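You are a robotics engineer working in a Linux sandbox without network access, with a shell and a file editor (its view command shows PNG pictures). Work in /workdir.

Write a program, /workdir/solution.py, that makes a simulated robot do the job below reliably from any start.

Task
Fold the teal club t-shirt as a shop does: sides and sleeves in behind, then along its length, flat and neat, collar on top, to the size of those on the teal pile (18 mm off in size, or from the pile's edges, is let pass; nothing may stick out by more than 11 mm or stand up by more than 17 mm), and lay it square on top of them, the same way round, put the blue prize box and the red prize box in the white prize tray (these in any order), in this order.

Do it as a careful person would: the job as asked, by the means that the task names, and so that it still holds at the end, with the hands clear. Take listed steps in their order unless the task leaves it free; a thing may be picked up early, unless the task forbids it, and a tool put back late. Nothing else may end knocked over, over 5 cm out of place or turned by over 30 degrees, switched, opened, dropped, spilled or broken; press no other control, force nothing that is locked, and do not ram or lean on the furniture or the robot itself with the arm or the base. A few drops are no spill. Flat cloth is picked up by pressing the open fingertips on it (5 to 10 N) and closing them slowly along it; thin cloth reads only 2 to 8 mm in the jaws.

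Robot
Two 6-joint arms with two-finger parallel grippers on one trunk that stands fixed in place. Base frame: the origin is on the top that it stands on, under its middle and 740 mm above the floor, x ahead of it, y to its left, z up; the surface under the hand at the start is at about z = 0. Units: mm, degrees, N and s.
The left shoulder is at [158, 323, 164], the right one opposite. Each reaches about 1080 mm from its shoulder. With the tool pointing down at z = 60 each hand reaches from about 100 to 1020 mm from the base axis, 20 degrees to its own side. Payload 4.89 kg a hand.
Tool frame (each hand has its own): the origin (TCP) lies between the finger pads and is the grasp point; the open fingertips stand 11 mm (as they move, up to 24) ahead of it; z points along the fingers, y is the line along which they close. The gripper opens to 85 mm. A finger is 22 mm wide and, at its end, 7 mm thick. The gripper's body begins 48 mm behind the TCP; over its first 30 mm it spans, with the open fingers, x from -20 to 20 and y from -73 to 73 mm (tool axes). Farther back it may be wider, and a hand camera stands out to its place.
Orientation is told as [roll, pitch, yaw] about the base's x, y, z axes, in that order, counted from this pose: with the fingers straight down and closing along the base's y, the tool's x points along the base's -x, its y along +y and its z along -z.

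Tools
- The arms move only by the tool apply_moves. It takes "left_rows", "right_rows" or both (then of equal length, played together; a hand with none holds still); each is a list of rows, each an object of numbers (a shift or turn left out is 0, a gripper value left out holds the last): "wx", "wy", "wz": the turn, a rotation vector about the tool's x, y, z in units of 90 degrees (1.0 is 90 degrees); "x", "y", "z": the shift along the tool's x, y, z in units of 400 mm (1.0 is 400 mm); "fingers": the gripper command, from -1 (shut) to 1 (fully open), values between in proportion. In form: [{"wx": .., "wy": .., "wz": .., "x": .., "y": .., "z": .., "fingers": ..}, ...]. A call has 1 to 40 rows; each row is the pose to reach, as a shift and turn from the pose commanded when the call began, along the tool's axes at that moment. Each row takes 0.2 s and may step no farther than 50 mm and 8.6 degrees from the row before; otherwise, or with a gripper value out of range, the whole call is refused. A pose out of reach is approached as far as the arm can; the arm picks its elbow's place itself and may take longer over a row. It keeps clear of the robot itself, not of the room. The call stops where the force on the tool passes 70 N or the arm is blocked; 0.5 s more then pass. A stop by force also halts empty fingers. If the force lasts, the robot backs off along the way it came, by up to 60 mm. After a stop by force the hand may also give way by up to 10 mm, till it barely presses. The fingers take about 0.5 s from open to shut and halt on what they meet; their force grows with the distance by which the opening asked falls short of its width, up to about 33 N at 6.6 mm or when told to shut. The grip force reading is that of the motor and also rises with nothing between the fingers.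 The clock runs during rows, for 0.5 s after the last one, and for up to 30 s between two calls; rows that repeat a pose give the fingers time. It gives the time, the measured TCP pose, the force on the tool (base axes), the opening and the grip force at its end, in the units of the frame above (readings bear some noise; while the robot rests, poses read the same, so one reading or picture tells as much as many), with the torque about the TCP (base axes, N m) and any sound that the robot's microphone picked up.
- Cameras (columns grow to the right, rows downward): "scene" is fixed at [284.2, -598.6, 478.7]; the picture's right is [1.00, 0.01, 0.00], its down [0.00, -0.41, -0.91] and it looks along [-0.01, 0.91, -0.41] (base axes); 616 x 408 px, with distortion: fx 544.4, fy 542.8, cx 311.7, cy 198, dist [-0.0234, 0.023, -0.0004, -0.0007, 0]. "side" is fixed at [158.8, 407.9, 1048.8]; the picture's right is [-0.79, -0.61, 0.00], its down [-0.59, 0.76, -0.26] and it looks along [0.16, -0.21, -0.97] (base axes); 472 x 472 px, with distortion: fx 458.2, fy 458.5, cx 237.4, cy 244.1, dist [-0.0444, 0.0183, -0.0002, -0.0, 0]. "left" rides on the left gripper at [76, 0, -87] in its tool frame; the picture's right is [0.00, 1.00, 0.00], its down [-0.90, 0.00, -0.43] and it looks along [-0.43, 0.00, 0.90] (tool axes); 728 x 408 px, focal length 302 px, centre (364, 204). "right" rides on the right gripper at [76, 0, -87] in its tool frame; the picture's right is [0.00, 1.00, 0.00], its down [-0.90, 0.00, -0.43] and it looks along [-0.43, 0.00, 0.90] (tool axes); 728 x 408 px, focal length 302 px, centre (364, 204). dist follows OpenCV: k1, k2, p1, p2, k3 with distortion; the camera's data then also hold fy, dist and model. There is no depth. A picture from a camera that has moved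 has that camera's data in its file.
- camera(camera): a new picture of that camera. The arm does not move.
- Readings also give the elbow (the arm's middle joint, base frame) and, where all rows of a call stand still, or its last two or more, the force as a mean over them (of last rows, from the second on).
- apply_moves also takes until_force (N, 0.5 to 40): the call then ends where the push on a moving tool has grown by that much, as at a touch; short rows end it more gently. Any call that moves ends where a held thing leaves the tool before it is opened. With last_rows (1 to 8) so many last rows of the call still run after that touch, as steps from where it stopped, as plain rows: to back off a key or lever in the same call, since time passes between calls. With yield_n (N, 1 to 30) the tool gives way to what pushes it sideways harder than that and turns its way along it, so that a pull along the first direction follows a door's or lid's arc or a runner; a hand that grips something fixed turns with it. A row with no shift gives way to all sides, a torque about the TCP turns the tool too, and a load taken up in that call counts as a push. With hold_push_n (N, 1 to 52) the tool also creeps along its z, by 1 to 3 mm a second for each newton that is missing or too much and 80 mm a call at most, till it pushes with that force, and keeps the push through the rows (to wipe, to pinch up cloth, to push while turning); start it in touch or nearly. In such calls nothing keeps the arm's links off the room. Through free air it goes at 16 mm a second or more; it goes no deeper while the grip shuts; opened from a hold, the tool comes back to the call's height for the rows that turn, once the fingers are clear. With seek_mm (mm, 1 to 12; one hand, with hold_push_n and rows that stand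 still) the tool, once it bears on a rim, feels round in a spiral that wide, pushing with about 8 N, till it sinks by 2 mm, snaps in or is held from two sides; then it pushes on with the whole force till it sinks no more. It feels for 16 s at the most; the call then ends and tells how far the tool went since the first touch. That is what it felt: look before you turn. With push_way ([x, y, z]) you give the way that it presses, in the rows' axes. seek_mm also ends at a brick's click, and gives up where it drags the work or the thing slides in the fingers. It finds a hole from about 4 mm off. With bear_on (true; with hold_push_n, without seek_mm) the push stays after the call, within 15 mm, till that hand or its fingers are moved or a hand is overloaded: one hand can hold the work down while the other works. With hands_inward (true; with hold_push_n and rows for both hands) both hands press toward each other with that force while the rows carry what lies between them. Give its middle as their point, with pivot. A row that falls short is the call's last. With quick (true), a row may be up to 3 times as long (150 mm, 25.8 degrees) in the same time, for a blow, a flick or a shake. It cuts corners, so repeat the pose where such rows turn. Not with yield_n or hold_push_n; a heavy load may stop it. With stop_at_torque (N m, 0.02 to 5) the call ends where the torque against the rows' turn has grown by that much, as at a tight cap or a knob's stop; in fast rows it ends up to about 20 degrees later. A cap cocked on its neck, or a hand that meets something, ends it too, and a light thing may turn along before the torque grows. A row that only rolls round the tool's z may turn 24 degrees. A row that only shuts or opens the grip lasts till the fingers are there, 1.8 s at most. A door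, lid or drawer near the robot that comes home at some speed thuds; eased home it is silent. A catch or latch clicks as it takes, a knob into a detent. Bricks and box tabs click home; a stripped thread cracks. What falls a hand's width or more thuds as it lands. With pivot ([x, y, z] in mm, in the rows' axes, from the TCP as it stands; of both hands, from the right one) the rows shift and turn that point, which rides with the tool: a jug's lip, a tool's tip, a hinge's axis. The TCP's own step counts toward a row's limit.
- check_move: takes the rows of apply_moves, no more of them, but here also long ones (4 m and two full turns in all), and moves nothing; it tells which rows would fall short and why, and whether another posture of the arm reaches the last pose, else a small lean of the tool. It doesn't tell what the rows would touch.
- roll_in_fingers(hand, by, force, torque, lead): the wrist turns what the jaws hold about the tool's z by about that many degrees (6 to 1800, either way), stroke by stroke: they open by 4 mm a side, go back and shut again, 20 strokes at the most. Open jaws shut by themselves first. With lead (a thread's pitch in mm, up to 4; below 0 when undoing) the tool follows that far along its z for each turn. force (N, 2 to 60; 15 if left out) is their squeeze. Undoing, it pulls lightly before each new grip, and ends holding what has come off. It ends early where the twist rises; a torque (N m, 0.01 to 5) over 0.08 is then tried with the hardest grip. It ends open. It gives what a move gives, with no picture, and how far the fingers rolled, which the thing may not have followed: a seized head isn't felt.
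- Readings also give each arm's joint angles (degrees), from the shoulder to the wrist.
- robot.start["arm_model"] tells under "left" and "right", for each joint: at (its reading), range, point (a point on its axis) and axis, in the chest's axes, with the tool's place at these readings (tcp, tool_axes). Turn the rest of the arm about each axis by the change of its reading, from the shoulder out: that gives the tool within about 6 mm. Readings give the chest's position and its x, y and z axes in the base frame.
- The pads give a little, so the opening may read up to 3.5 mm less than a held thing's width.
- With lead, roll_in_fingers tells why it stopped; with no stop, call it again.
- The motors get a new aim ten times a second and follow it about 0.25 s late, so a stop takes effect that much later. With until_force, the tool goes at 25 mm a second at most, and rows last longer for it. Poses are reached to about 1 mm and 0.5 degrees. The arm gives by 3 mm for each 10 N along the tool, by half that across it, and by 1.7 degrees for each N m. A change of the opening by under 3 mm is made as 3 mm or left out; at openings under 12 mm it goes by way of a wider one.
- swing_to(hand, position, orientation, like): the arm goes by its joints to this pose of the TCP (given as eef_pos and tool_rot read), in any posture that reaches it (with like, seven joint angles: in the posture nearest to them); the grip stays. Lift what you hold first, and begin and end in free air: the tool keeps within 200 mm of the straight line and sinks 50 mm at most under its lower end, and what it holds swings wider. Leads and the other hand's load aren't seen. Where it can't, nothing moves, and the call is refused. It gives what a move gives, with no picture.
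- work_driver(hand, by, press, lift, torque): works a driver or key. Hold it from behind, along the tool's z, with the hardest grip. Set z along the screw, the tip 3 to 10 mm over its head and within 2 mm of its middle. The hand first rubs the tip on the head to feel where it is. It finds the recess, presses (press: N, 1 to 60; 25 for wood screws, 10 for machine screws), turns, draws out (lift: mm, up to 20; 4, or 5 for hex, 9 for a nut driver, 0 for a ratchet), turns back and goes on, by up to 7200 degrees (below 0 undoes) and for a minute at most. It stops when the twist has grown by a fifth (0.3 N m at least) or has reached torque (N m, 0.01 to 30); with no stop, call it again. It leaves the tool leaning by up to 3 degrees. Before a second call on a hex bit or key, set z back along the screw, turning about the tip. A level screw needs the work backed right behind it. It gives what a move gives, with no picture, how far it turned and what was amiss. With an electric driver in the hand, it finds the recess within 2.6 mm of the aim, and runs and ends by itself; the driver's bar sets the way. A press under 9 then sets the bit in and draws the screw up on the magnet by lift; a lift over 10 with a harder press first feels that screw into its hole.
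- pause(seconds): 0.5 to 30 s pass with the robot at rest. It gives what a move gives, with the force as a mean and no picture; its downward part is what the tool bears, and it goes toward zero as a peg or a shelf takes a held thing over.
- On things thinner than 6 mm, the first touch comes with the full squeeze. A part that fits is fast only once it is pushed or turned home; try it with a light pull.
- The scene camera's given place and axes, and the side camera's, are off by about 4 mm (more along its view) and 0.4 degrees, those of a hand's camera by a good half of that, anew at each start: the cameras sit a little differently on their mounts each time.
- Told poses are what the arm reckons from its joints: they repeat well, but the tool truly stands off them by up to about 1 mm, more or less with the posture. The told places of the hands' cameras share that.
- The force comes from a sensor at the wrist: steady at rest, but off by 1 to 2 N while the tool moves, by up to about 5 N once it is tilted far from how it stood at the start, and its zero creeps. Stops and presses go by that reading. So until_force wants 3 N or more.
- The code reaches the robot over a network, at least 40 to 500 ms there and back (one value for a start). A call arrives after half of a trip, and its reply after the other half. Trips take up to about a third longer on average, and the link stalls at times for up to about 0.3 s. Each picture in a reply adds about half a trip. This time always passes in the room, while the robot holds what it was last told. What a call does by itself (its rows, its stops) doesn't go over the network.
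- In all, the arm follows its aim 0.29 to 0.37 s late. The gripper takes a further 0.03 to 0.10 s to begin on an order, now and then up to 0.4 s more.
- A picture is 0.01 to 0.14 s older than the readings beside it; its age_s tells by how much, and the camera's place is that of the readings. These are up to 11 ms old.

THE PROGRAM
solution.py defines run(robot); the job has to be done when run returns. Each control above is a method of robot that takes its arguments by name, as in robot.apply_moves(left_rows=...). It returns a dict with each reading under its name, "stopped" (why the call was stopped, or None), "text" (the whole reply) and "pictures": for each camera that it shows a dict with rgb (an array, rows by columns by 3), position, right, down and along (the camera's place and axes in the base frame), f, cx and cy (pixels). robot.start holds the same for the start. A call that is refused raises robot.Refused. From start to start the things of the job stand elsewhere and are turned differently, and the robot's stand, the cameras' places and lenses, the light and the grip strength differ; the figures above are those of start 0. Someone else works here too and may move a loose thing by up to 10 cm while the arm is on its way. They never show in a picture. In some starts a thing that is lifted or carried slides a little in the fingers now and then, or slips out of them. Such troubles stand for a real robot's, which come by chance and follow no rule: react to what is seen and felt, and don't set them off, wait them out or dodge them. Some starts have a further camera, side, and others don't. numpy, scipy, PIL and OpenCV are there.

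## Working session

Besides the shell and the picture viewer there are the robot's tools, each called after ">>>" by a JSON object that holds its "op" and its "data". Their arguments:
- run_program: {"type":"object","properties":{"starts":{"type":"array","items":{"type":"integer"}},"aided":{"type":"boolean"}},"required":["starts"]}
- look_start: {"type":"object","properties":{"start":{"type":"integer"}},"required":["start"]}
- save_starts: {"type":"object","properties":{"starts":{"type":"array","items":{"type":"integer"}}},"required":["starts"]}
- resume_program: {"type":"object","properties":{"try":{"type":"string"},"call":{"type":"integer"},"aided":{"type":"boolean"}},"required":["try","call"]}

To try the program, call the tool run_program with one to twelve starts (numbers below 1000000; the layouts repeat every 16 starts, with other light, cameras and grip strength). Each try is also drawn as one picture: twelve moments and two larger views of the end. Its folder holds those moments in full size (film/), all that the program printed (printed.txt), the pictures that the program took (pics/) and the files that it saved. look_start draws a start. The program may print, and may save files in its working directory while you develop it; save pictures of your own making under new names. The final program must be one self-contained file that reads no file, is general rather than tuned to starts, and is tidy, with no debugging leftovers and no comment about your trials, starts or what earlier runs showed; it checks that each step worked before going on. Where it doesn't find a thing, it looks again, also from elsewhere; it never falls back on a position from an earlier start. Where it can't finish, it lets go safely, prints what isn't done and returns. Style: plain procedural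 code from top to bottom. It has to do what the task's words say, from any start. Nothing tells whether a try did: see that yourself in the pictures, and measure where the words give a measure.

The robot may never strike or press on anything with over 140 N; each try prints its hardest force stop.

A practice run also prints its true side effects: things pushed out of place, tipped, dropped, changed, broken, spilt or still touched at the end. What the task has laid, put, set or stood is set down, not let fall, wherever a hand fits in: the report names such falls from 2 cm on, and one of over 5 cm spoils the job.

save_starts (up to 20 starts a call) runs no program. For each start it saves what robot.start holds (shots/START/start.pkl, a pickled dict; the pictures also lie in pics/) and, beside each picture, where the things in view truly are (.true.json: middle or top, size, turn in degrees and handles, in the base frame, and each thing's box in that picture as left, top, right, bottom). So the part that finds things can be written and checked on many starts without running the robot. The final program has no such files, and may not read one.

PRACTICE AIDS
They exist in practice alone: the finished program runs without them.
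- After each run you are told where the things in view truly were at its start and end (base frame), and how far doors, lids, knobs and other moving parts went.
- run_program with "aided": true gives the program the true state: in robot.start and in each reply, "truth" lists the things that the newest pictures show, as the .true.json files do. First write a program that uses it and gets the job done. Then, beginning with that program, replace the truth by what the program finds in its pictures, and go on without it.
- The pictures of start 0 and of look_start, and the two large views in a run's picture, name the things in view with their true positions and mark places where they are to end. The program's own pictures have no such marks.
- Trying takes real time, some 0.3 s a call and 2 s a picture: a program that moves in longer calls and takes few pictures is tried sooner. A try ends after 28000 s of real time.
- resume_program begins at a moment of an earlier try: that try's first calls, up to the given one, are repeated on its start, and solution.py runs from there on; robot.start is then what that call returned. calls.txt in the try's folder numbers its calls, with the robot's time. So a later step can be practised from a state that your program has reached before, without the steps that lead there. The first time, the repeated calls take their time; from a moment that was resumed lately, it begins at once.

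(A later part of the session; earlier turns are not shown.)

```bash
cd /workdir/dev/m; cat z_dev.py x2.py; cat ../st.py ../endv.py; ls /workdir /workdir/dev
```

```text
# ======================= dev hooks
import pickle, time, os, re
D = dict(n=0, t0=time.time(), pics=0)
def log(*a):
    with open('log.txt', 'a') as f: print(*a, file=f)
def startno(): return int(re.search(r'start(\d+)', os.getcwd()).group(1))
_send = send
def send(hands, path, **options):
    out = _send(hands, path, **options); r = state['reading']; D['n'] += 1
    s = '[%d] t=%.1f real=%.0f' % (D['n'], r['clock'], time.time()-D['t0'])
    for h, q in zip(hands, pose(hands)):
        s += ' %s q=%s F=%s w=%s g=%s' % (h[0], np.round(q, 1).tolist(), r[h+'_ft_force'], r[h+'_width'], r[h+'_gripper_force'])
    if out: s += ' STOP '+str(out)[:120]
    log(s, ' | '.join(l for l in r['text'].split('\n') if not l.startswith(('clock','left_','right_','chest','left joints','right joints','stopped')))[:400])
    return out
_reachable = reachable
def reachable(hands, ways):
    D['n'] += 1; return _reachable(hands, ways)
def topview(pic, x0, x1, y0, y1, z=0):
    X, Y = np.meshgrid(np.arange(x1, x0, -1.0), np.arange(y1, y0, -1.0), indexing='ij')
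    return cv2.remap(pic['rgb'], project(pic, np.dstack([X, Y]), z).clip(-9, 9999).astype('f4'), None, cv2.INTER_LINEAR)
def snap(cam, name):
    r = state['robot'].camera(camera=cam); D['n'] += 1; pic = r['pictures'][cam]
    if cam in state['mount']: e = state['mount'][cam]; pic = dict(pic, position=pic['position']+e[0]*pic['right']+e[1]*pic['down'])
    pickle.dump(dict(pic=pic, truth=r.get('truth')), open(name+'.pkl', 'wb')); cv2.imwrite(name+'.png', pic['rgb'][:, :, ::-1]); D['truth'] = r.get('truth')
    return pic
def truth(name='teal club t-shirt'):
    for o in D.get('truth') or []:
        if o['name'] == name: return o
def take_picture(hands):
    import inspect
    D['pics'] += 1; who = inspect.stack()[1].function; name = 'p%02d_%s' % (D['pics'], who); pic = snap(hands[0], name)
    if who == 'overview':
        c = pic['position'][1]; cv2.imwrite('p%02d_top.png' % D['pics'], topview(pic, 100, 760, c-345, c+295, z=3)[:, :, ::-1])
    t = truth(); log('PIC', name, '[%d]' % D['n'], {k: t[k] for k in ('centre', 'top_z', 'own_corners')} if t else '')
    return pic
def profile(p, f):
    L = local(p, f); out = []
    for a in (15, 60, 120, 180, 240, 300, 360, 420, 450):
        k = abs(L[:, 0]-a) < 3
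        if k.any(): out.append('%d:%.0f/%.0f' % (a, L[k, 1].max(), L[k, 1].min()))
    return ' '.join(out)+' a %.0f..%.0f' % (L[:, 0].min(), L[:, 0].max())
_pinch = pinch
def pinch(q, width):
    move(LEFT, [shifted(q, z=50)], width); snap('left', 'hover%03d' % D['n'])
    ok = _pinch(q, width); log('PINCH', width, ok, opening(LEFT), state['reading']['left_gripper_force']); return ok
def base(name, *more): log(name, D['n'], {k: v.tolist() for k, v in state['mount'].items()}, state['frame'].tolist(), state['shirt'].tolist(), [np.asarray(m).tolist() for m in more])
def run(robot):
    state.update(robot=robot, reading=robot.start, mount={'left': np.zeros(2), 'right': np.zeros(2)})
    k = [0, 2, 3, 5, 7, 10, 11, 12].index(startno() % 16)
    big = [(29, 20), (36, 22), (42, 26)]
    P.update([dict(),
              dict(seam_wipe=(28, 8), seam_a=40, hem=big),
              dict(seam_tilt=30, seam_a=30, hem_end=505),
              dict(seam=big, seam_wipe=(30, 9), hem=big, hem_end=505),
              dict(seam_wipe=(15, 15), seam_more=8, hem_wipe=(15, 12)),
              dict(order='sleeve', seam_a=50, seam_wipe=(15, 10)),
              dict(order='sleeve', seam_a=30, seam_tilt=30, hem_end=505, hem=big),
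              dict(order='sleeve', d=20, al=0.85, seam_a=50, seam_wipe=(20, 8), hem_end=475)][k])
    log(P)
    try:
        move(LEFT, [LEFT_ASIDE], OPEN)
        calibrate_right_camera(); log('MOUNT', state['mount'])
        pile, length, width = find_pile()
        T = max((o for o in D['truth'] if o['name'].startswith('folded')), key=lambda o: o['centre'][2])
        log('PILE', T, local(pile[:2], np.r_[T['centre'][:2], T['yaw']+90]).round(1), round(pile[2]-T['yaw']-90, 1), length, width)
        move(RIGHT, [RIGHT_ASIDE])
        move(LEFT, [at((330, 760), 330)])
        find_shirt(); log('MOUNT', state['mount'], 'FRAME', state['frame'], profile(state['outline'], state['frame']))
        fold_sides(210); base('BASE1', pile)
        fold_in_half()
        frame, length, width = find_packet(world(state['frame'], 360, 0), state['frame'][2]); log('PACKET', frame, length, width); base('BASE2', pile, frame)
        slide_packet(frame, 138)
        frame, length, width = find_packet(MEETING, 126); log('PACKET', frame, length, width); base('BASE3', pile, frame)
        log('SCOOP', scoop(frame), opening(BOTH))
        lay_on_pile(frame, pile); snap('scene', 'k9')
        look_from((130, 190), tilt=25); snap('right', 'end'); log('END', truth())
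        look_from((330, 190), 0, 55); snap('right', 'e1')
    except RuntimeError as e:
        log('FAIL', e); print('FAIL', e); return
    try:
        put_boxes_in_tray()
    except RuntimeError as e:
        log('FAIL', e); print('FAIL', e)
#!/usr/bin/env python3
# st.py RUN scale : last strip view, packet view and slid packet view of each start
import sys,glob,pickle,cv2,numpy as np,re
exec(open('/workdir/dev/m/a_base.py').read())
ds=sorted(glob.glob('/workdir/runs/%s*'%sys.argv[1]),key=lambda s:(s.split('_start')[0],int(s.split('start')[1]))); sc=float(sys.argv[2]); cols=[]
def top(f,c,h,w,th=0,z=8):
    D=pickle.load(open(f,'rb')); A,B=np.meshgrid(np.arange(h/2,-h/2,-1/sc),np.arange(w/2,-w/2,-1/sc),indexing='ij')
    X=np.array(c)+A[...,None]*unit(th)+B[...,None]*unit(th+90); im=cv2.remap(D['pic']['rgb'],project(D['pic'],X,z).astype('f4'),None,cv2.INTER_CUBIC)
    g=im[...,1].astype('f4'); t=im[...,1]>im[...,0]; m=np.median(g[t]) if t.any() else 100
    g=np.clip((g/m-1)*260+140,0,255).astype('u1'); T=[o for o in D['truth'] or [] if o['name'].startswith('teal')]
    cv2.putText(g,f.split('/')[-2][9:]+' '+f.split('/')[-1][:3]+(' z%.0f'%T[0]['top_z'] if T else ''),(3,13),0,0.45,0,1); return g
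for d in ds:
    fs=sorted(glob.glob(d+'/p*.pkl')); L=open(d+'/log.txt').read(); ims=[]
    half=[i for i,f in enumerate(fs) if 'fold_in_half' in f]
    if not half: continue
    fr=eval(re.search(r'BASE1.*?\} (\[.*?\])',L).group(1)); n=int(re.search(r'BASE1 (\d+)',L).group(1))
    strip=[m.group(1) for m in re.finditer(r'PIC (p\d+_overview) \[(\d+)\]',L) if int(m.group(2))<=n][-1]
    ims.append(top(f'{d}/{strip}.pkl',world(np.array(fr),245,0),530,270,fr[2]))
    for m in re.finditer(r'PIC (p\d+_overview).*\n(?:.*\n)??PACKET \[(.*?)\]',L):
        p=np.array(m.group(2).split(),float); ims.append(top(f'{d}/{m.group(1)}.pkl',world(p,115,0),280,270,p[2],15))
    cols.append(np.vstack(ims))
H=max(c.shape[0] for c in cols); cv2.imwrite('/workdir/v/t.png',np.hstack([cv2.copyMakeBorder(c,0,H-c.shape[0],0,0,0) for c in cols]))
#!/usr/bin/env python3
import sys,glob,re
exec(open('/workdir/dev/lib.py').read())
rows=[]
for r in sys.argv[1:]:
  for d in sorted(glob.glob('/workdir/runs/%s*'%r)):
    if not os.path.exists(d+'/end.pkl'): continue
    D=pickle.load(open(d+'/end.pkl','rb')); pic=D['pic']; k=int(d.split('start')[1])%16
    P=[o for o in D['truth'] if o['name'].startswith('folded')]; P=max(P,key=lambda o:o['centre'][2]); T=[o for o in D['truth'] if o['name'].startswith('teal')][0]
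    c=np.array(P['centre'][:2]); u=unit(P['yaw']+90); v=np.array([-u[1],u[0]]); A,B=np.meshgrid(np.arange(170,-170,-0.8),np.arange(150,-150,-0.8),indexing='ij')
    X=c+A[...,None]*u+B[...,None]*v; uu,vv=project(pic,np.dstack([X,np.full(A.shape,56.)])); im=cv2.remap(pic['rgb'][:,:,::-1],uu.astype('f4'),vv.astype('f4'),cv2.INTER_CUBIC)
    im=(255*(im/255.)**0.7).astype('u1'); px=lambda a,b:(int((150-b)/0.8),int((170-a)/0.8))
    cv2.rectangle(im,px(122,107.5),px(-122,-107.5),(0,0,255),1); loc=lambda p:((np.array(p[:2])-c)@u,(np.array(p[:2])-c)@v)
    for p in T['corners']: cv2.circle(im,px(*loc(p)),3,(255,0,0),-1)
    for p in T['own_corners']+[T['neck']]: cv2.circle(im,px(*loc(p)),3,(0,255,255),-1)
    cv2.putText(im,'%s top %.0f'%(d.split('/')[-1],T['top_z']),(3,14),0,0.5,(0,0,255),1); ims=[im]
    print(d.split('/')[-1],'top',T['top_z'],'centre',np.round(loc(T['centre'])),T['centre'][2],'corners',[(*np.round(loc(p)).astype(int).tolist(),int(p[2])) for p in T['corners']],'own',[(*np.round(loc(p)).astype(int).tolist(),int(p[2])) for p in T['own_corners']+[T['neck']]])
    for n in os.environ.get('N','k9 e1 e2').split():
        if not os.path.exists(f'{d}/{n}.pkl'): continue
        p=pickle.load(open(f'{d}/{n}.pkl','rb'))['pic']; x,y=project(p,np.r_[c,45]); s=p['f']*400/np.linalg.norm(np.r_[c,45]-p['position'])/600
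        j=cv2.warpAffine(p['rgb'][:,:,::-1],np.array([[s,0,x-300*s],[0,s,y-212*s]]),(600,425),flags=cv2.INTER_CUBIC|cv2.WARP_INVERSE_MAP); ims.append((255*(j/255.)**0.65).astype('u1'))
    rows.append(np.hstack(ims))
W=max(r.shape[1] for r in rows)
cv2.imwrite('/workdir/v/t.png',np.vstack([cv2.copyMakeBorder(r,0,0,0,W-r.shape[1],0) for r in rows]))
/workdir:
dev
pics
runs
shots
solution.py
start0
v

/workdir/dev:
act.py
act2.py
act3.py
act4.py
act5.py
caps.py
e1.py
e10.py
e11.py
e12.py
e2.py
e3.py
e4.py
e5.py
e6.py
e7.py
e8.py
e9.py
endv.py
film.py
g1.py
g2.py
g2b.py
g2c.py
g3.py
grips.py
h1.py
hang.py
kin.py
lay.py
lib.py
m
m1.py
m2.py
mk.sh
mk2.sh
mock.py
ov.py
p1.py
p2.py
p3.py
p4.py
p5.py
p6.py
p7.py
p8.py
st.py
t1.py
t2.py
t3.py
t4.py
t5.py
tile.py
tops.py
vis.py
```

```bash
cd /workdir; ls runs | tail -12; ls runs/021_start135; N="k9 e1" python3 dev/endv.py 021; cat dev/lib.py | head -60
```

```text
020_start2
020_start4
020_start6
020_start7
021_start128
021_start130
021_start131
021_start133
021_start135
021_start138
021_start139
021_start140
calls.txt
e1.pkl
e1.png
end.pkl
end.png
film
film.png
hover027.pkl
hover027.png
hover037.pkl
hover037.png
hover054.pkl
hover054.png
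hover065.pkl
hover065.png
hover077.pkl
hover077.png
hover087.pkl
hover087.png
k9.pkl
k9.png
log.txt
p01_look_from.pkl
p01_look_from.png
p02_look_from.pkl
p02_look_from.png
p03_look_from.pkl
p03_look_from.png
p04_look_from.pkl
p04_look_from.png
p05_overview.pkl
p05_overview.png
p05_top.png
p06_overview.pkl
p06_overview.png
p06_top.png
p07_find_shirt.pkl
p07_find_shirt.png
p08_overview.pkl
p08_overview.png
p08_top.png
p09_overview.pkl
p09_overview.png
p09_top.png
p10_fold_side.pkl
p10_fold_side.png
p11_overview.pkl
p11_overview.png
p11_top.png
p12_fold_sleeve.pkl
p12_fold_sleeve.png
p13_overview.pkl
p13_overview.png
p13_top.png
p14_fold_side.pkl
p14_fold_side.png
p15_overview.pkl
p15_overview.png
p15_top.png
p16_fold_sleeve.pkl
p16_fold_sleeve.png
p17_overview.pkl
p17_overview.png
p17_top.png
p18_overview.pkl
p18_overview.png
p18_top.png
p19_fold_in_half.pkl
p19_fold_in_half.png
p20_overview.pkl
p20_overview.png
p20_top.png
p21_overview.pkl
p21_overview.png
p21_top.png
p22_lay_on_pile.pkl
p22_lay_on_pile.png
p23_lay_on_pile.pkl
p23_lay_on_pile.png
p24_lay_on_pile.pkl
p24_lay_on_pile.png
p25_look_from.pkl
p25_look_from.png
p26_look_from.pkl
p26_look_from.png
p27_look_from.pkl
p27_look_from.png
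p28_take_box.pkl
p28_take_box.png
p29_look_from.pkl
p29_look_from.png
p30_take_box.pkl
p30_take_box.png
p31_look_from.pkl
p31_look_from.png
p32_take_box.pkl
p32_take_box.png
p33_look_from.pkl
p33_look_from.png
p34_take_box.pkl
p34_take_box.png
p35_look_from.pkl
p35_look_from.png
p36_take_box.pkl
p36_take_box.png
p37_look_from.pkl
p37_look_from.png
p38_take_box.pkl
p38_take_box.png
p39_look_from.pkl
p39_look_from.png
p40_take_box.pkl
p40_take_box.png
p41_look_from.pkl
p41_look_from.png
p42_take_box.pkl
p42_take_box.png
p43_look_from.pkl
p43_look_from.png
p44_take_box.pkl
p44_take_box.png
pics
printed.txt
solution.py
021_start128 top 90.0 centre [-30.   2.] 56.0 corners [(-126, -95, 61), (55, -114, 43), (82, 106, 47), (-116, 98, 66)] own [(33, 106, 26), (47, -76, 44), (5, 27, 54), (15, -32, 55), (85, -9, 43)]
021_start130 top 81.0 centre [-25.  -5.] 55.0 corners [(-134, -104, 60), (79, -115, 41), (87, 98, 53), (-124, 89, 69)] own [(79, 66, 46), (65, -67, 59), (13, 27, 55), (17, -48, 52), (96, -6, 43)]
021_start133 top 90.0 centre [ 13. -41.] 55.0 corners [(-133, -80, 68), (92, -137, 35), (161, 1, 63), (-6, 50, 53)] own [(167, -18, 12), (55, -132, 2), (44, -21, 78), (27, -70, 48), (106, -90, 50)]
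021_start135 top 78.0 centre [-31.  -3.] 54.0 corners [(-135, 98, 56), (-141, -107, 40), (81, -119, 47), (76, 105, 44)] own [(80, 57, 46), (66, -62, 55), (30, 10, 56), (6, -27, 52), (92, 3, 43)]
021_start138 top 85.0 centre [-23.  -4.] 55.0 corners [(-114, 99, 57), (-130, -108, 63), (81, -119, 42), (88, 117, 57)] own [(85, 106, 54), (43, -105, 56), (19, 31, 51), (12, -36, 48), (104, -15, 43)]
021_start139 top 81.0 centre [-31.  -7.] 54.0 corners [(-129, 95, 70), (-132, -107, 51), (80, -117, 45), (74, 99, 45)] own [(83, 70, 46), (63, -112, 18), (3, 30, 59), (13, -33, 46), (92, -12, 43)]
021_start140 top 85.0 centre [-16.   3.] 55.0 corners [(-117, 90, 66), (-118, -101, 57), (104, -105, 42), (100, 105, 44)] own [(58, 87, 49), (63, -84, 43), (19, 34, 55), (36, -32, 48), (118, -9, 43)]
import numpy as np, cv2, pickle, time, os, re
from scipy.spatial.transform import Rotation as Rot
from scipy.spatial import cKDTree
from scipy.optimize import least_squares
DOWN = np.diag([-1.0, 1.0, -1.0])
S = {}
def log(*a):
    with open('log.txt', 'a') as f: print(*a, file=f)
def extra(r):
    return ' | '.join(l for l in r['text'].split('\n') if not l.startswith(('clock','left_','right_','chest','left joints','right joints','stopped')))
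def startno(): return int(re.search(r'start(\d+)', os.getcwd()).group(1))
def init(robot):
    S['robot'] = robot; S['r'] = robot.start; S['n'] = 0; S['cal']={}; S['t0']=time.time()
def unit(deg): return np.array([np.cos(np.radians(deg)), np.sin(np.radians(deg))])
def at(xy, z, yaw=0, tilt=0, toward=0):
    return np.array([xy[0], xy[1], z, yaw, *(tilt*unit(toward))], float)
def axes(q):
    return (Rot.from_rotvec([q[5], -q[4], 0], degrees=True)*Rot.from_euler('z', q[3], degrees=True)).as_matrix() @ DOWN
def pose(h):
    r = S['r']; R = Rot.from_euler('xyz', r[h+'_tool_rot'], degrees=True).as_matrix() @ DOWN
    z = R[:, 2]; tilt = np.degrees(np.arccos(np.clip(-z[2], -1, 1)))
    q = at(r[h+'_eef_pos'], r[h+'_eef_pos'][2], 0, tilt, np.degrees(np.arctan2(z[1], z[0])))
    D = axes(q).T @ R; yaw = -np.degrees(np.arctan2(D[1, 0], D[0, 0]))
    j = r[h+'_joint angles']; near = (j[6]-j[0])*(1 if h == 'left' else -1)
    q[3] = near+(yaw-near+180) % 360-180
    return q
def brief(r, hs):
    s = 't=%.1f real=%.0f' % (r['clock'], time.time()-S['t0'])
    for h in hs:
        s += ' %s q=%s F=%s w=%s g=%s' % (h[0], np.round(pose(h),1).tolist(), r[h+'_ft_force'], r[h+'_width'], r[h+'_gripper_force'])
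    if r.get('stopped'): s += ' STOP ' + str(r['stopped'])[:90]
    return s
def rows_for(h, path):
    q0 = pose(h); A = axes(q0); rows = []
    for q, w in path:
        d = A.T @ (q[:3]-q0[:3])/400; v = Rot.from_matrix(A.T @ axes(q)).as_rotvec(degrees=True)/90
        row = dict(zip(('x', 'y', 'z', 'wx', 'wy', 'wz'), map(float, (*d, *v))))
        if w is not None: row['fingers'] = float(np.clip(w/42.5-1, -1, 1))
        rows.append(row)
    return rows
def send(h, path, **kw):
    r = S['robot'].apply_moves(**{h+'_rows': rows_for(h, path)}, **kw); S['r'] = r; S['n'] += 1
    log('[%d]' % S['n'], brief(r, [h]), extra(r))
    return r
def turn_between(a, b): return np.degrees(Rot.from_matrix(axes(a).T @ axes(b)).magnitude())
def move(h, ways, w=None, step=48, turn=8.2, rest=0, **kw):
    if isinstance(ways, np.ndarray): ways = [ways]
    path = []; a = pose(h)
    for b in ways:
        n = int(max(1, np.ceil(np.linalg.norm(b[:3]-a[:3])/step), np.ceil(np.linalg.norm(b[3:]-a[3:])/turn)))
        path += [a+(b-a)*i/n for i in range(1, n+1)]; a = b
    path += [a]*rest
    while path:
        a = pose(h); m = 0
        while m < min(40, len(path)) and turn_between(a, path[m]) < 170: m += 1
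        r = send(h, [(q, w) for q in path[:m]], **kw)
        if r['stopped'] or np.linalg.norm(pose(h)-path[m-1]) > 8: return False
        path = path[m:]
    return True
def check(h, ways):
```

View /workdir/v/t.png

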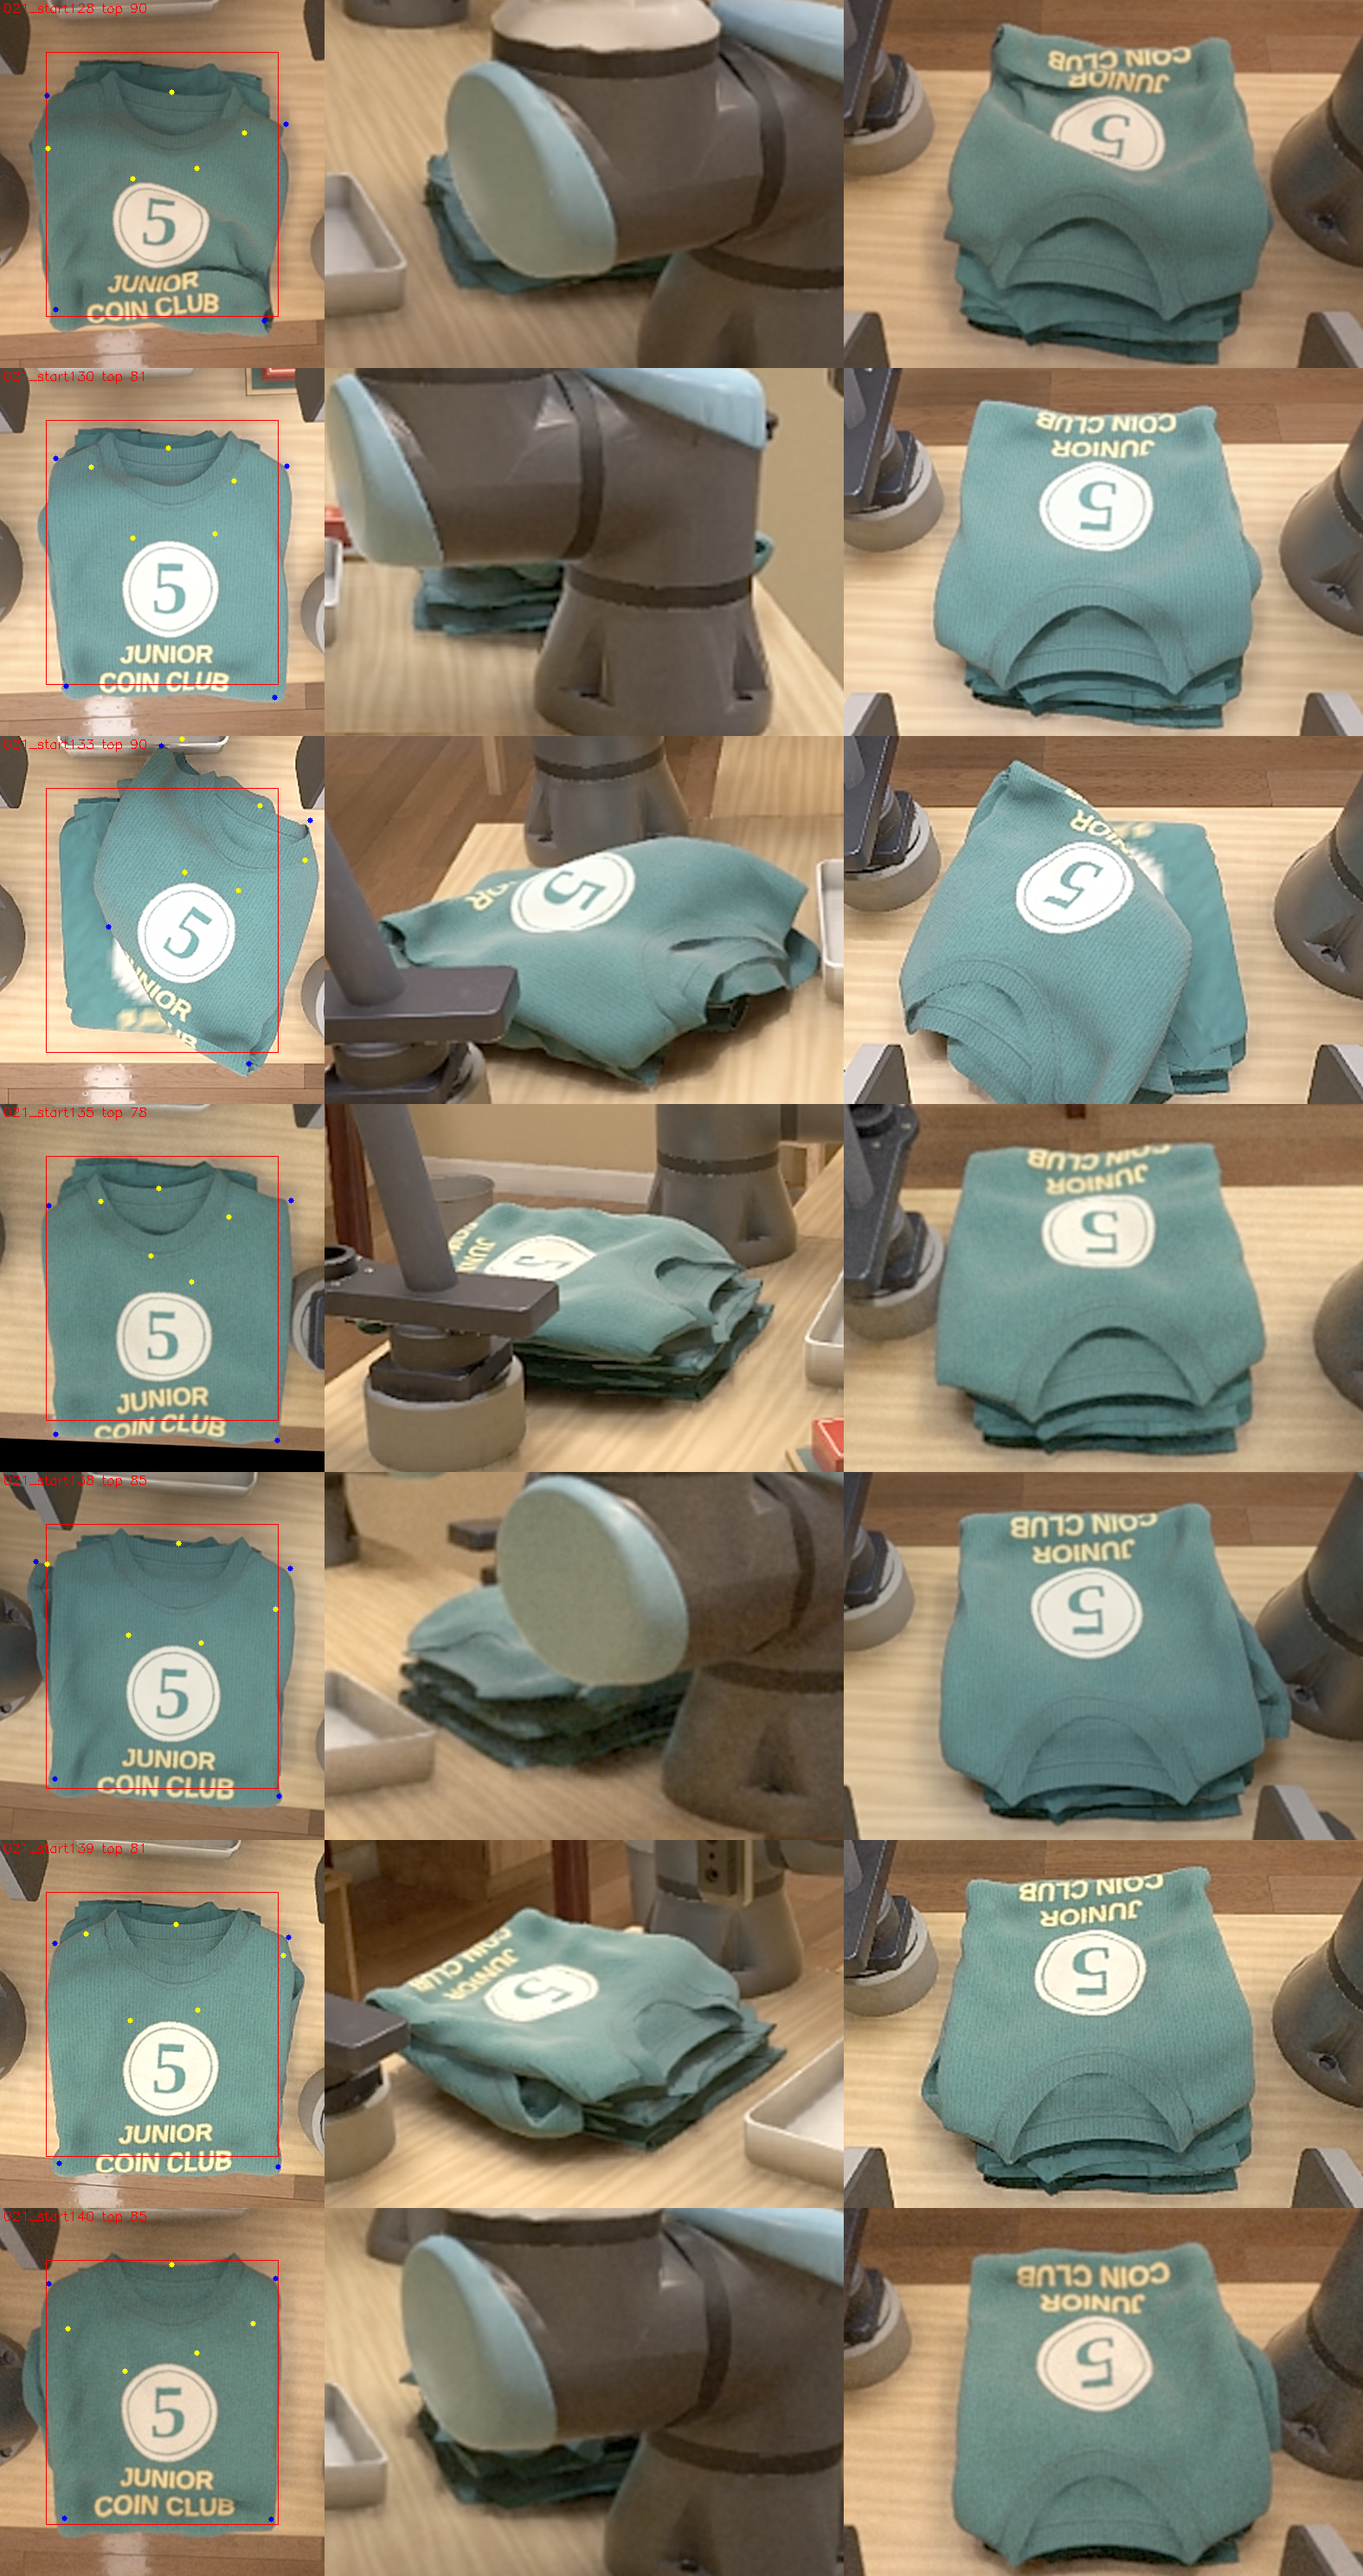

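```bash
cd /workdir; cat runs/021_start135/log.txt | cut -c1-260 | sed -n 85,135p; cat start0/pics/*.true.json 2>/dev/null | head -30
```

```text
[89] t=161.2 real=1827 l q=[149.9, 666.8, 31.4, 89.6, 0.0, 0.2] F=[-0.2, 0.4, 1.4] w=23.5 g=0.0 
[90] t=168.8 real=1887 l q=[149.8, 667.4, 26.8, 89.5, 0.0, 0.3] F=[-0.5, -1.8, 6.3] w=3.6 g=7.7 
PINCH 24 True [3.6] 7.7
[91] t=173.8 real=1940 l q=[603.0, 661.6, 50.0, 89.5, 0.1, -0.2] F=[-1.1, -0.3, 0.4] w=3.6 g=7.8 
PIC p19_fold_in_half [92] {'centre': [491.0, 664.0, 14.0], 'top_z': 52.0, 'own_corners': [[510.0, 594.0, 23.0], [553.0, 692.0, 8.0], [518.0, 625.0, 5.0], [526.0, 707.0, 9.0]]}
[93] t=176.3 real=1956 l q=[603.2, 660.6, 50.0, 89.6, 0.1, -0.2] F=[-0.9, -0.2, 0.6] w=19.6 g=0.1 
[94] t=177.7 real=1957 l q=[618.2, 661.5, 121.7, 89.6, 0.1, -0.2] F=[-0.4, 0.5, 0.6] w=19.6 g=0.0 
[95] t=179.6 real=1960 l q=[437.1, 663.3, 250.5, 89.0, -0.1, 0.1] F=[0.2, -0.3, 0.9] w=19.6 g=0.0 
[96] t=183.7 real=1963 l q=[383.1, 662.4, 490.1, -0.1, -1.0, 0.0] F=[0.1, 0.1, 0.8] w=85.1 g=0.0 
PIC p20_overview [97] {'centre': [491.0, 664.0, 13.0], 'top_z': 51.0, 'own_corners': [[509.0, 593.0, 22.0], [553.0, 692.0, 8.0], [517.0, 625.0, 5.0], [526.0, 707.0, 9.0]]}
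PACKET [390.81922375 668.14263947  -2.52535324] 224.4908421011727 213.14689633136584
BASE2 97 {'left': [-0.002376103741199854, -0.5032499550124302], 'right': [3.132896384369939, 1.2786676239980501]} [136.78119557814787, 666.3345355746119, -0.6791135341268829] [402.71072725805595, 659.0910904625863] [[-84.51872592497145, 170.9375180394285, 2.64
[98] t=186.9 real=1971 l q=[505.0, 663.2, 33.7, -2.4, 0.1, -0.2] F=[-0.6, 0.2, 0.9] w=85.1 g=0.1 
[99] t=188.8 real=1989 l q=[504.7, 663.0, 29.8, -2.4, 0.2, -0.1] F=[-0.1, -0.2, 2.1] w=85.1 g=0.4 
[100] t=194.7 real=2074 l q=[530.7, 430.2, 23.1, 138.1, -0.4, 0.3] F=[-1.0, 2.1, 4.9] w=85.1 g=0.2 
[101] t=195.8 real=2090 l q=[529.3, 430.2, 101.9, 138.0, -0.4, 0.1] F=[-0.2, -0.5, 0.5] w=85.1 g=0.0 
[102] t=201.1 real=2099 l q=[382.0, 430.7, 489.6, -0.1, 0.3, -0.2] F=[-0.8, -0.7, 0.2] w=85.1 g=0.0 
PIC p21_overview [103] {'centre': [525.0, 416.0, 12.0], 'top_z': 49.0, 'own_corners': [[571.0, 475.0, 15.0], [466.0, 450.0, 8.0], [538.0, 459.0, 5.0], [475.0, 419.0, 10.0]]}
PACKET [582.37785401 335.43905926 125.50929318] 231.8660256980782 215.48419329774543
BASE3 103 {'left': [-0.002376103741199854, -0.5032499550124302], 'right': [3.132896384369939, 1.2786676239980501]} [136.78119557814787, 666.3345355746119, -0.6791135341268829] [402.71072725805595, 659.0910904625863] [[-84.51872592497145, 170.9375180394285, 2.6
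[104] t=205.6 real=2109 l q=[624.4, 379.2, 203.8, -144.2, -5.5, 2.6] F=[-0.4, -0.2, 1.3] w=50.4 g=0.0 
[105] t=208.3 real=2113 r q=[531.7, 305.0, 209.0, 35.5, -8.2, 16.1] F=[-0.2, -0.3, 0.2] w=50.1 g=0.0 
[106] t=210.0 real=2123 l q=[625.4, 377.4, 35.0, -144.8, -5.4, 2.2] F=[-0.7, 0.5, 1.7] w=50.4 g=0.2 r q=[532.2, 305.0, 41.3, 35.6, -8.0, 16.8] F=[0.3, -0.7, 0.4] w=50.1 g=0.1 
[107] t=217.1 real=2258 l q=[624.3, 377.7, 32.9, -144.7, -5.3, 2.6] F=[-0.8, 0.8, 7.4] w=8.1 g=21.3 r q=[529.8, 310.0, 30.0, 35.6, -7.9, 17.0] F=[-1.2, 0.2, 7.2] w=8.1 g=16.3 
SCOOP True [8.1 8.1]
[108] t=220.3 real=2304 l q=[637.7, 361.8, 316.9, -144.4, -5.3, 2.2] F=[-1.1, 0.5, 0.5] w=7.6 g=19.3 r q=[544.6, 288.0, 313.6, 35.4, -8.1, 16.7] F=[0.4, -0.1, -0.9] w=7.3 g=14.0 
PIC p22_lay_on_pile [109] {'centre': [586.0, 335.0, 206.0], 'top_z': 318.0, 'own_corners': [[647.0, 370.0, 158.0], [545.0, 305.0, 104.0], [606.0, 346.0, 147.0], [563.0, 319.0, 167.0]]}
[110] t=224.9 real=2357 l q=[234.7, 244.9, 329.3, -87.3, -0.1, -3.1] F=[-0.2, -0.1, 0.0] w=7.3 g=18.8 r q=[239.4, 126.9, 328.0, 92.5, 0.1, 3.0] F=[-0.8, 0.5, -0.9] w=7.3 g=13.0 
PIC p23_lay_on_pile [111] {'centre': [231.0, 187.0, 217.0], 'top_z': 331.0, 'own_corners': [[226.0, 248.0, 96.0], [233.0, 135.0, 113.0], [229.0, 207.0, 159.0], [232.0, 162.0, 178.0]]}
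PIC p24_lay_on_pile [112] {'centre': [233.0, 187.0, 217.0], 'top_z': 331.0, 'own_corners': [[232.0, 249.0, 96.0], [239.0, 135.0, 113.0], [233.0, 207.0, 159.0], [235.0, 163.0, 178.0]]}
[113] t=230.0 real=2425 l q=[-82.6, 235.7, 80.3, -87.3, 25.0, -12.0] F=[0.5, -1.0, 3.4] w=7.3 g=18.8 r q=[-53.4, 122.4, 76.7, 92.8, -31.9, -22.8] F=[1.1, 1.8, 2.9] w=7.3 g=13.5 
[114] t=231.5 real=2444 l q=[-82.9, 235.4, 79.2, -87.3, 25.1, -11.9] F=[-0.1, -1.0, 1.4] w=30.5 g=0.0 r q=[-54.2, 121.3, 76.4, 92.8, -31.9, -22.8] F=[-0.3, 1.1, 2.0] w=30.5 g=0.1 
[115] t=233.0 real=2458 l q=[-99.9, 234.9, 151.0, -87.5, 24.6, -11.8] F=[0.6, -1.0, 0.6] w=30.5 g=0.0 r q=[-71.0, 121.8, 146.9, 92.8, -31.8, -22.7] F=[-0.3, -0.1, 0.2] w=30.0 g=0.1 
[116] t=235.9 real=2473 l q=[234.5, 245.3, 329.7, -87.5, -0.1, -3.2] F=[-0.4, 0.1, 0.6] w=30.5 g=0.1 r q=[240.1, 127.2, 328.4, 92.6, -0.1, 2.9] F=[-0.5, 0.6, -0.1] w=30.0 g=0.0 
[117] t=239.0 real=2476 r q=[399.8, -60.2, 300.2, -0.1, 0.1, -0.1] F=[-0.1, 0.5, 0.3] w=85.1 g=0.1 
[118] t=245.5 real=2487 l q=[98.0, 899.3, 322.3, 0.0, 0.0, 0.2] F=[-0.1, -0.3, 0.7] w=85.1 g=0.0 
[120] t=248.3 real=2492 r q=[160.8, 189.5, 310.3, 0.4, -24.8, 0.1] F=[-0.4, -0.2, -0.4] w=85.1 g=0.1 
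PIC p25_look_from [121] {'centre': [1.0, 172.0, 54.0], 'top_z': 78.0, 'own_corners': [[109.0, 238.0, 46.0], [101.0, 119.0, 55.0], [61.0, 189.0, 56.0], [39.0, 150.0, 52.0]]}
END {'name': 'teal club t-shirt', 'centre': [1.0, 172.0, 54.0], 'corners': [[-108.0, 268.0, 56.0], [-103.0, 63.0, 40.0], [119.0, 62.0, 47.0], [102.0, 286.0, 44.0]], 'top_z': 78.0, 'own_corners': [[109.0, 238.0, 46.0], [101.0, 119.0, 55.0], [61.0, 189.0, 56.0],
[123] t=250.4 real=2496 r q=[302.7, 188.9, 306.4, -0.4, -55.2, 0.4] F=[-0.4, 0.0, 0.9] w=85.1 g=0.0 
PIC p26_look_from [124] {'centre': [1.0, 172.0, 54.0], 'top_z': 78.0, 'own_corners': [[109.0, 238.0, 46.0], [101.0, 119.0, 55.0], [61.0, 189.0, 56.0], [39.0, 150.0, 52.0]]}
[126] t=252.9 real=2500 r q=[250.2, 90.8, 322.2, 0.2, -9.8, -0.0] F=[0.1, 0.1, 0.1] w=85.1 g=0.0 
PIC p27_look_from [127] {'centre': [1.0, 172.0, 54.0], 'top_z': 78.0, 'own_corners': [[109.0, 238.0, 46.0], [101.0, 119.0, 55.0], [61.0, 189.0, 56.0], [39.0, 150.0, 52.0]]}
[128] t=256.4 real=2505 r q=[342.0, 56.9, 109.5, 28.8, -0.3, -0.3] F=[-0.5, 0.2, 0.4] w=85.1 g=0.1 
PIC p28_take_box [129] {'centre': [1.0, 172.0, 54.0], 'top_z': 78.0, 'own_corners': [[109.0, 238.0, 46.0], [101.0, 119.0, 55.0], [61.0, 189.0, 56.0], [39.0, 150.0, 52.0]]}
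[130] t=258.1 real=2508 r q=[343.0, 58.5, 68.4, 28.3, 0.1, 0.3] F=[-0.3, 0.3, -0.1] w=78.4 g=0.0 
[131] t=260.3 real=2510 r q=[343.4, 57.8, 31.9, 27.8, 0.1, -0.2] F=[-0.2, -0.1, -0.2] w=78.4 g=0.1 
[132] t=262.2 real=2513 r q=[343.3, 57.8, 32.2, 28.2, 0.1, -0.0] F=[0.0, -0.2, 0.5] w=50.1 g=29.2 
[133] t=263.5 real=2514 r q=[342.7, 58.4, 73.8, 28.2, -0.3, -0.1] F=[0.4, 0.8, -0.8] w=50.1 g=29.3 
[134] t=266.5 real=2518 r q=[260.7, 263.1, 74.0, 89.7, -0.1, 0.3] F=[-0.3, 0.0, -0.3] w=50.1 g=29.9 
[135] t=269.5 real=2522 r q=[260.5, 262.8, 35.1, 89.8, 0.0, 0.3] F=[0.3, 0.5, 1.1] w=50.1 g=29.6 STOP stopped in row 12 (right hand): the force on the tool changed by as much as was asked; the commanded pose now lies on th 
```

```bash
cd /workdir; python3 dev/st.py 021 0.9; grep -h "FRAME\|PACKET" runs/021_start13{0,1,5}/log.txt | cut -c1-330; cat dev/caps.py | head -70
```

```text
MOUNT {'left': array([1.00181811, 1.79889999]), 'right': array([-0.62793426, -1.5123454 ])} FRAME [2.18834035e+02 6.37754680e+02 3.68675719e-01] 15:179/-179 60:179/-179 120:178/-180 180:179/-179 240:179/-179 300:234/-235 360:272/-272 420:200/-210 450:150/-153 a -2..489
PACKET [470.52916165 647.6280378   -1.49096053] 217.97587158839767 210.63703140567938
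PACKET [588.43350037 328.00358991 125.57710315] 231.15239431339023 210.0239289635314
MOUNT {'left': array([2.87534381, 0.74655385]), 'right': array([-1.95562127,  0.7033966 ])} FRAME [220.89027641 651.06789858  -0.86031079] 15:180/-180 60:179/-180 120:180/-180 180:180/-180 240:180/-180 300:235/-235 360:273/-273 420:203/-215 450:159/-160 a -3..493
PACKET [475.84236852 656.15022248  -1.78667575] 226.54977113365604 213.40104528251155
PACKET [605.12303498 344.38337786 133.31908719] 228.9738519719329 215.10522862140124
MOUNT {'left': array([-0.0023761 , -0.50324996]), 'right': array([3.13289638, 1.27866762])} FRAME [147.22253669 665.04117405  -1.23958109] 15:179/-180 60:179/-180 120:180/-179 180:179/-180 240:179/-180 300:236/-235 360:273/-273 420:201/-212 450:154/-153 a -3..490
PACKET [390.81922375 668.14263947  -2.52535324] 224.4908421011727 213.14689633136584
PACKET [582.37785401 335.43905926 125.50929318] 231.8660256980782 215.48419329774543
exec(open('/workdir/dev/lib.py').read())
Z=np.array([0,0,1.0])
def seg(a,b,r,name,step=20):
    n=max(2,int(np.linalg.norm(b-a)/step)+2); return (name,np.linspace(a,b,n),r)
def arm(h,q,w=0,flip=1):
    s=1 if h=='left' else -1; B=np.array([60,420.*s,0]); A=axes(q); p=q[:3]; z=A[:,2]; W=p-242*z
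    d=W[:2]-B[:2]; r=np.linalg.norm(d)
    if r<140: return None
    hd=np.arctan2(d[1],d[0])+s*np.arcsin(134/r); e=np.array([np.cos(hd),np.sin(hd),0]); l=s*np.array([e[1],-e[0],0])
    n=np.cross(l,z)*s*flip; n/=np.linalg.norm(n)
    W2=W-100*n; Sh=B+[0,0,164]; al=(W2-Sh)@e; ht=(W2-Sh)[2]; D=np.hypot(al,ht)
    if D>812 or D<120: return None
    a=np.arctan2(ht,al)+np.arccos((425**2+D*D-392**2)/(2*425*D)); E=Sh+425*(np.cos(a)*e+np.sin(a)*Z); W1=W2-134*l
    parts=[seg(B+[0,0,20],B+[0,0,175],62,'base'),seg(Sh,Sh+150*l,62,'sh'),seg(Sh+138*l,E+138*l,52,'up'),seg(E+150*l,E,60,'el'),seg(E+7*l,W1+7*l,42,'fore'),
           seg(W1-10*l,W2+10*l,43,'w1'),seg(W2-10*n,W,43,'w2'),seg(W-12*z,p-140*z,43,'w3'),
           seg(p-140*z,p-85*z,39,'grip'),seg(p-55*z-(22+w*0.36)*A[:,1],p-55*z+(22+w*0.36)*A[:,1],21,'kn'),
           seg(p-40*z-(w/2+6)*A[:,1],p+12*z-(w/2+2)*A[:,1],12,'f1'),seg(p-40*z+(w/2+6)*A[:,1],p+12*z+(w/2+2)*A[:,1],12,'f2'),
           seg(p-125*z+30*A[:,0],p-100*z+82*A[:,0],22,'cam')]
    return parts,np.degrees(hd),D
MAST=[seg(np.array([-5,0,100.]),np.array([-170,0,800.]),21,'mast'),seg(np.array([-100,0,98.]),np.array([50,0,98.]),26,'brk'),seg(np.array([0,0,0.]),np.array([0,0,40.]),48,'mb')]
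from scipy.spatial.distance import cdist
def gap(P,Q): return min((cdist(a[1],b[1]).min()-a[2]-b[2],a[0],b[0]) for a in P for b in Q)
def selfgap(P): return min(gap(P[5:],P[:3]),gap(P[8:],P[4:5]),gap(P[4:5],P[:1]))
def tipq(xy,z,yaw,tx,ty):
    q=np.array([xy[0],xy[1],z,yaw,tx,ty],float); q[:3]-=24*axes(q)[:,2]; return q
def clear(ql,qr,w=0):
    L=arm('left',ql,w); R=arm('right',qr,w)
    if L is None or R is None: return [(-200,'ik','')]
    L=L[0]; R=R[0]
    return [selfgap(L),gap(L[4:],MAST),gap(R[2:],MAST),gap(L[:8],R[4:]),gap(L[8:],R[4:])]
```

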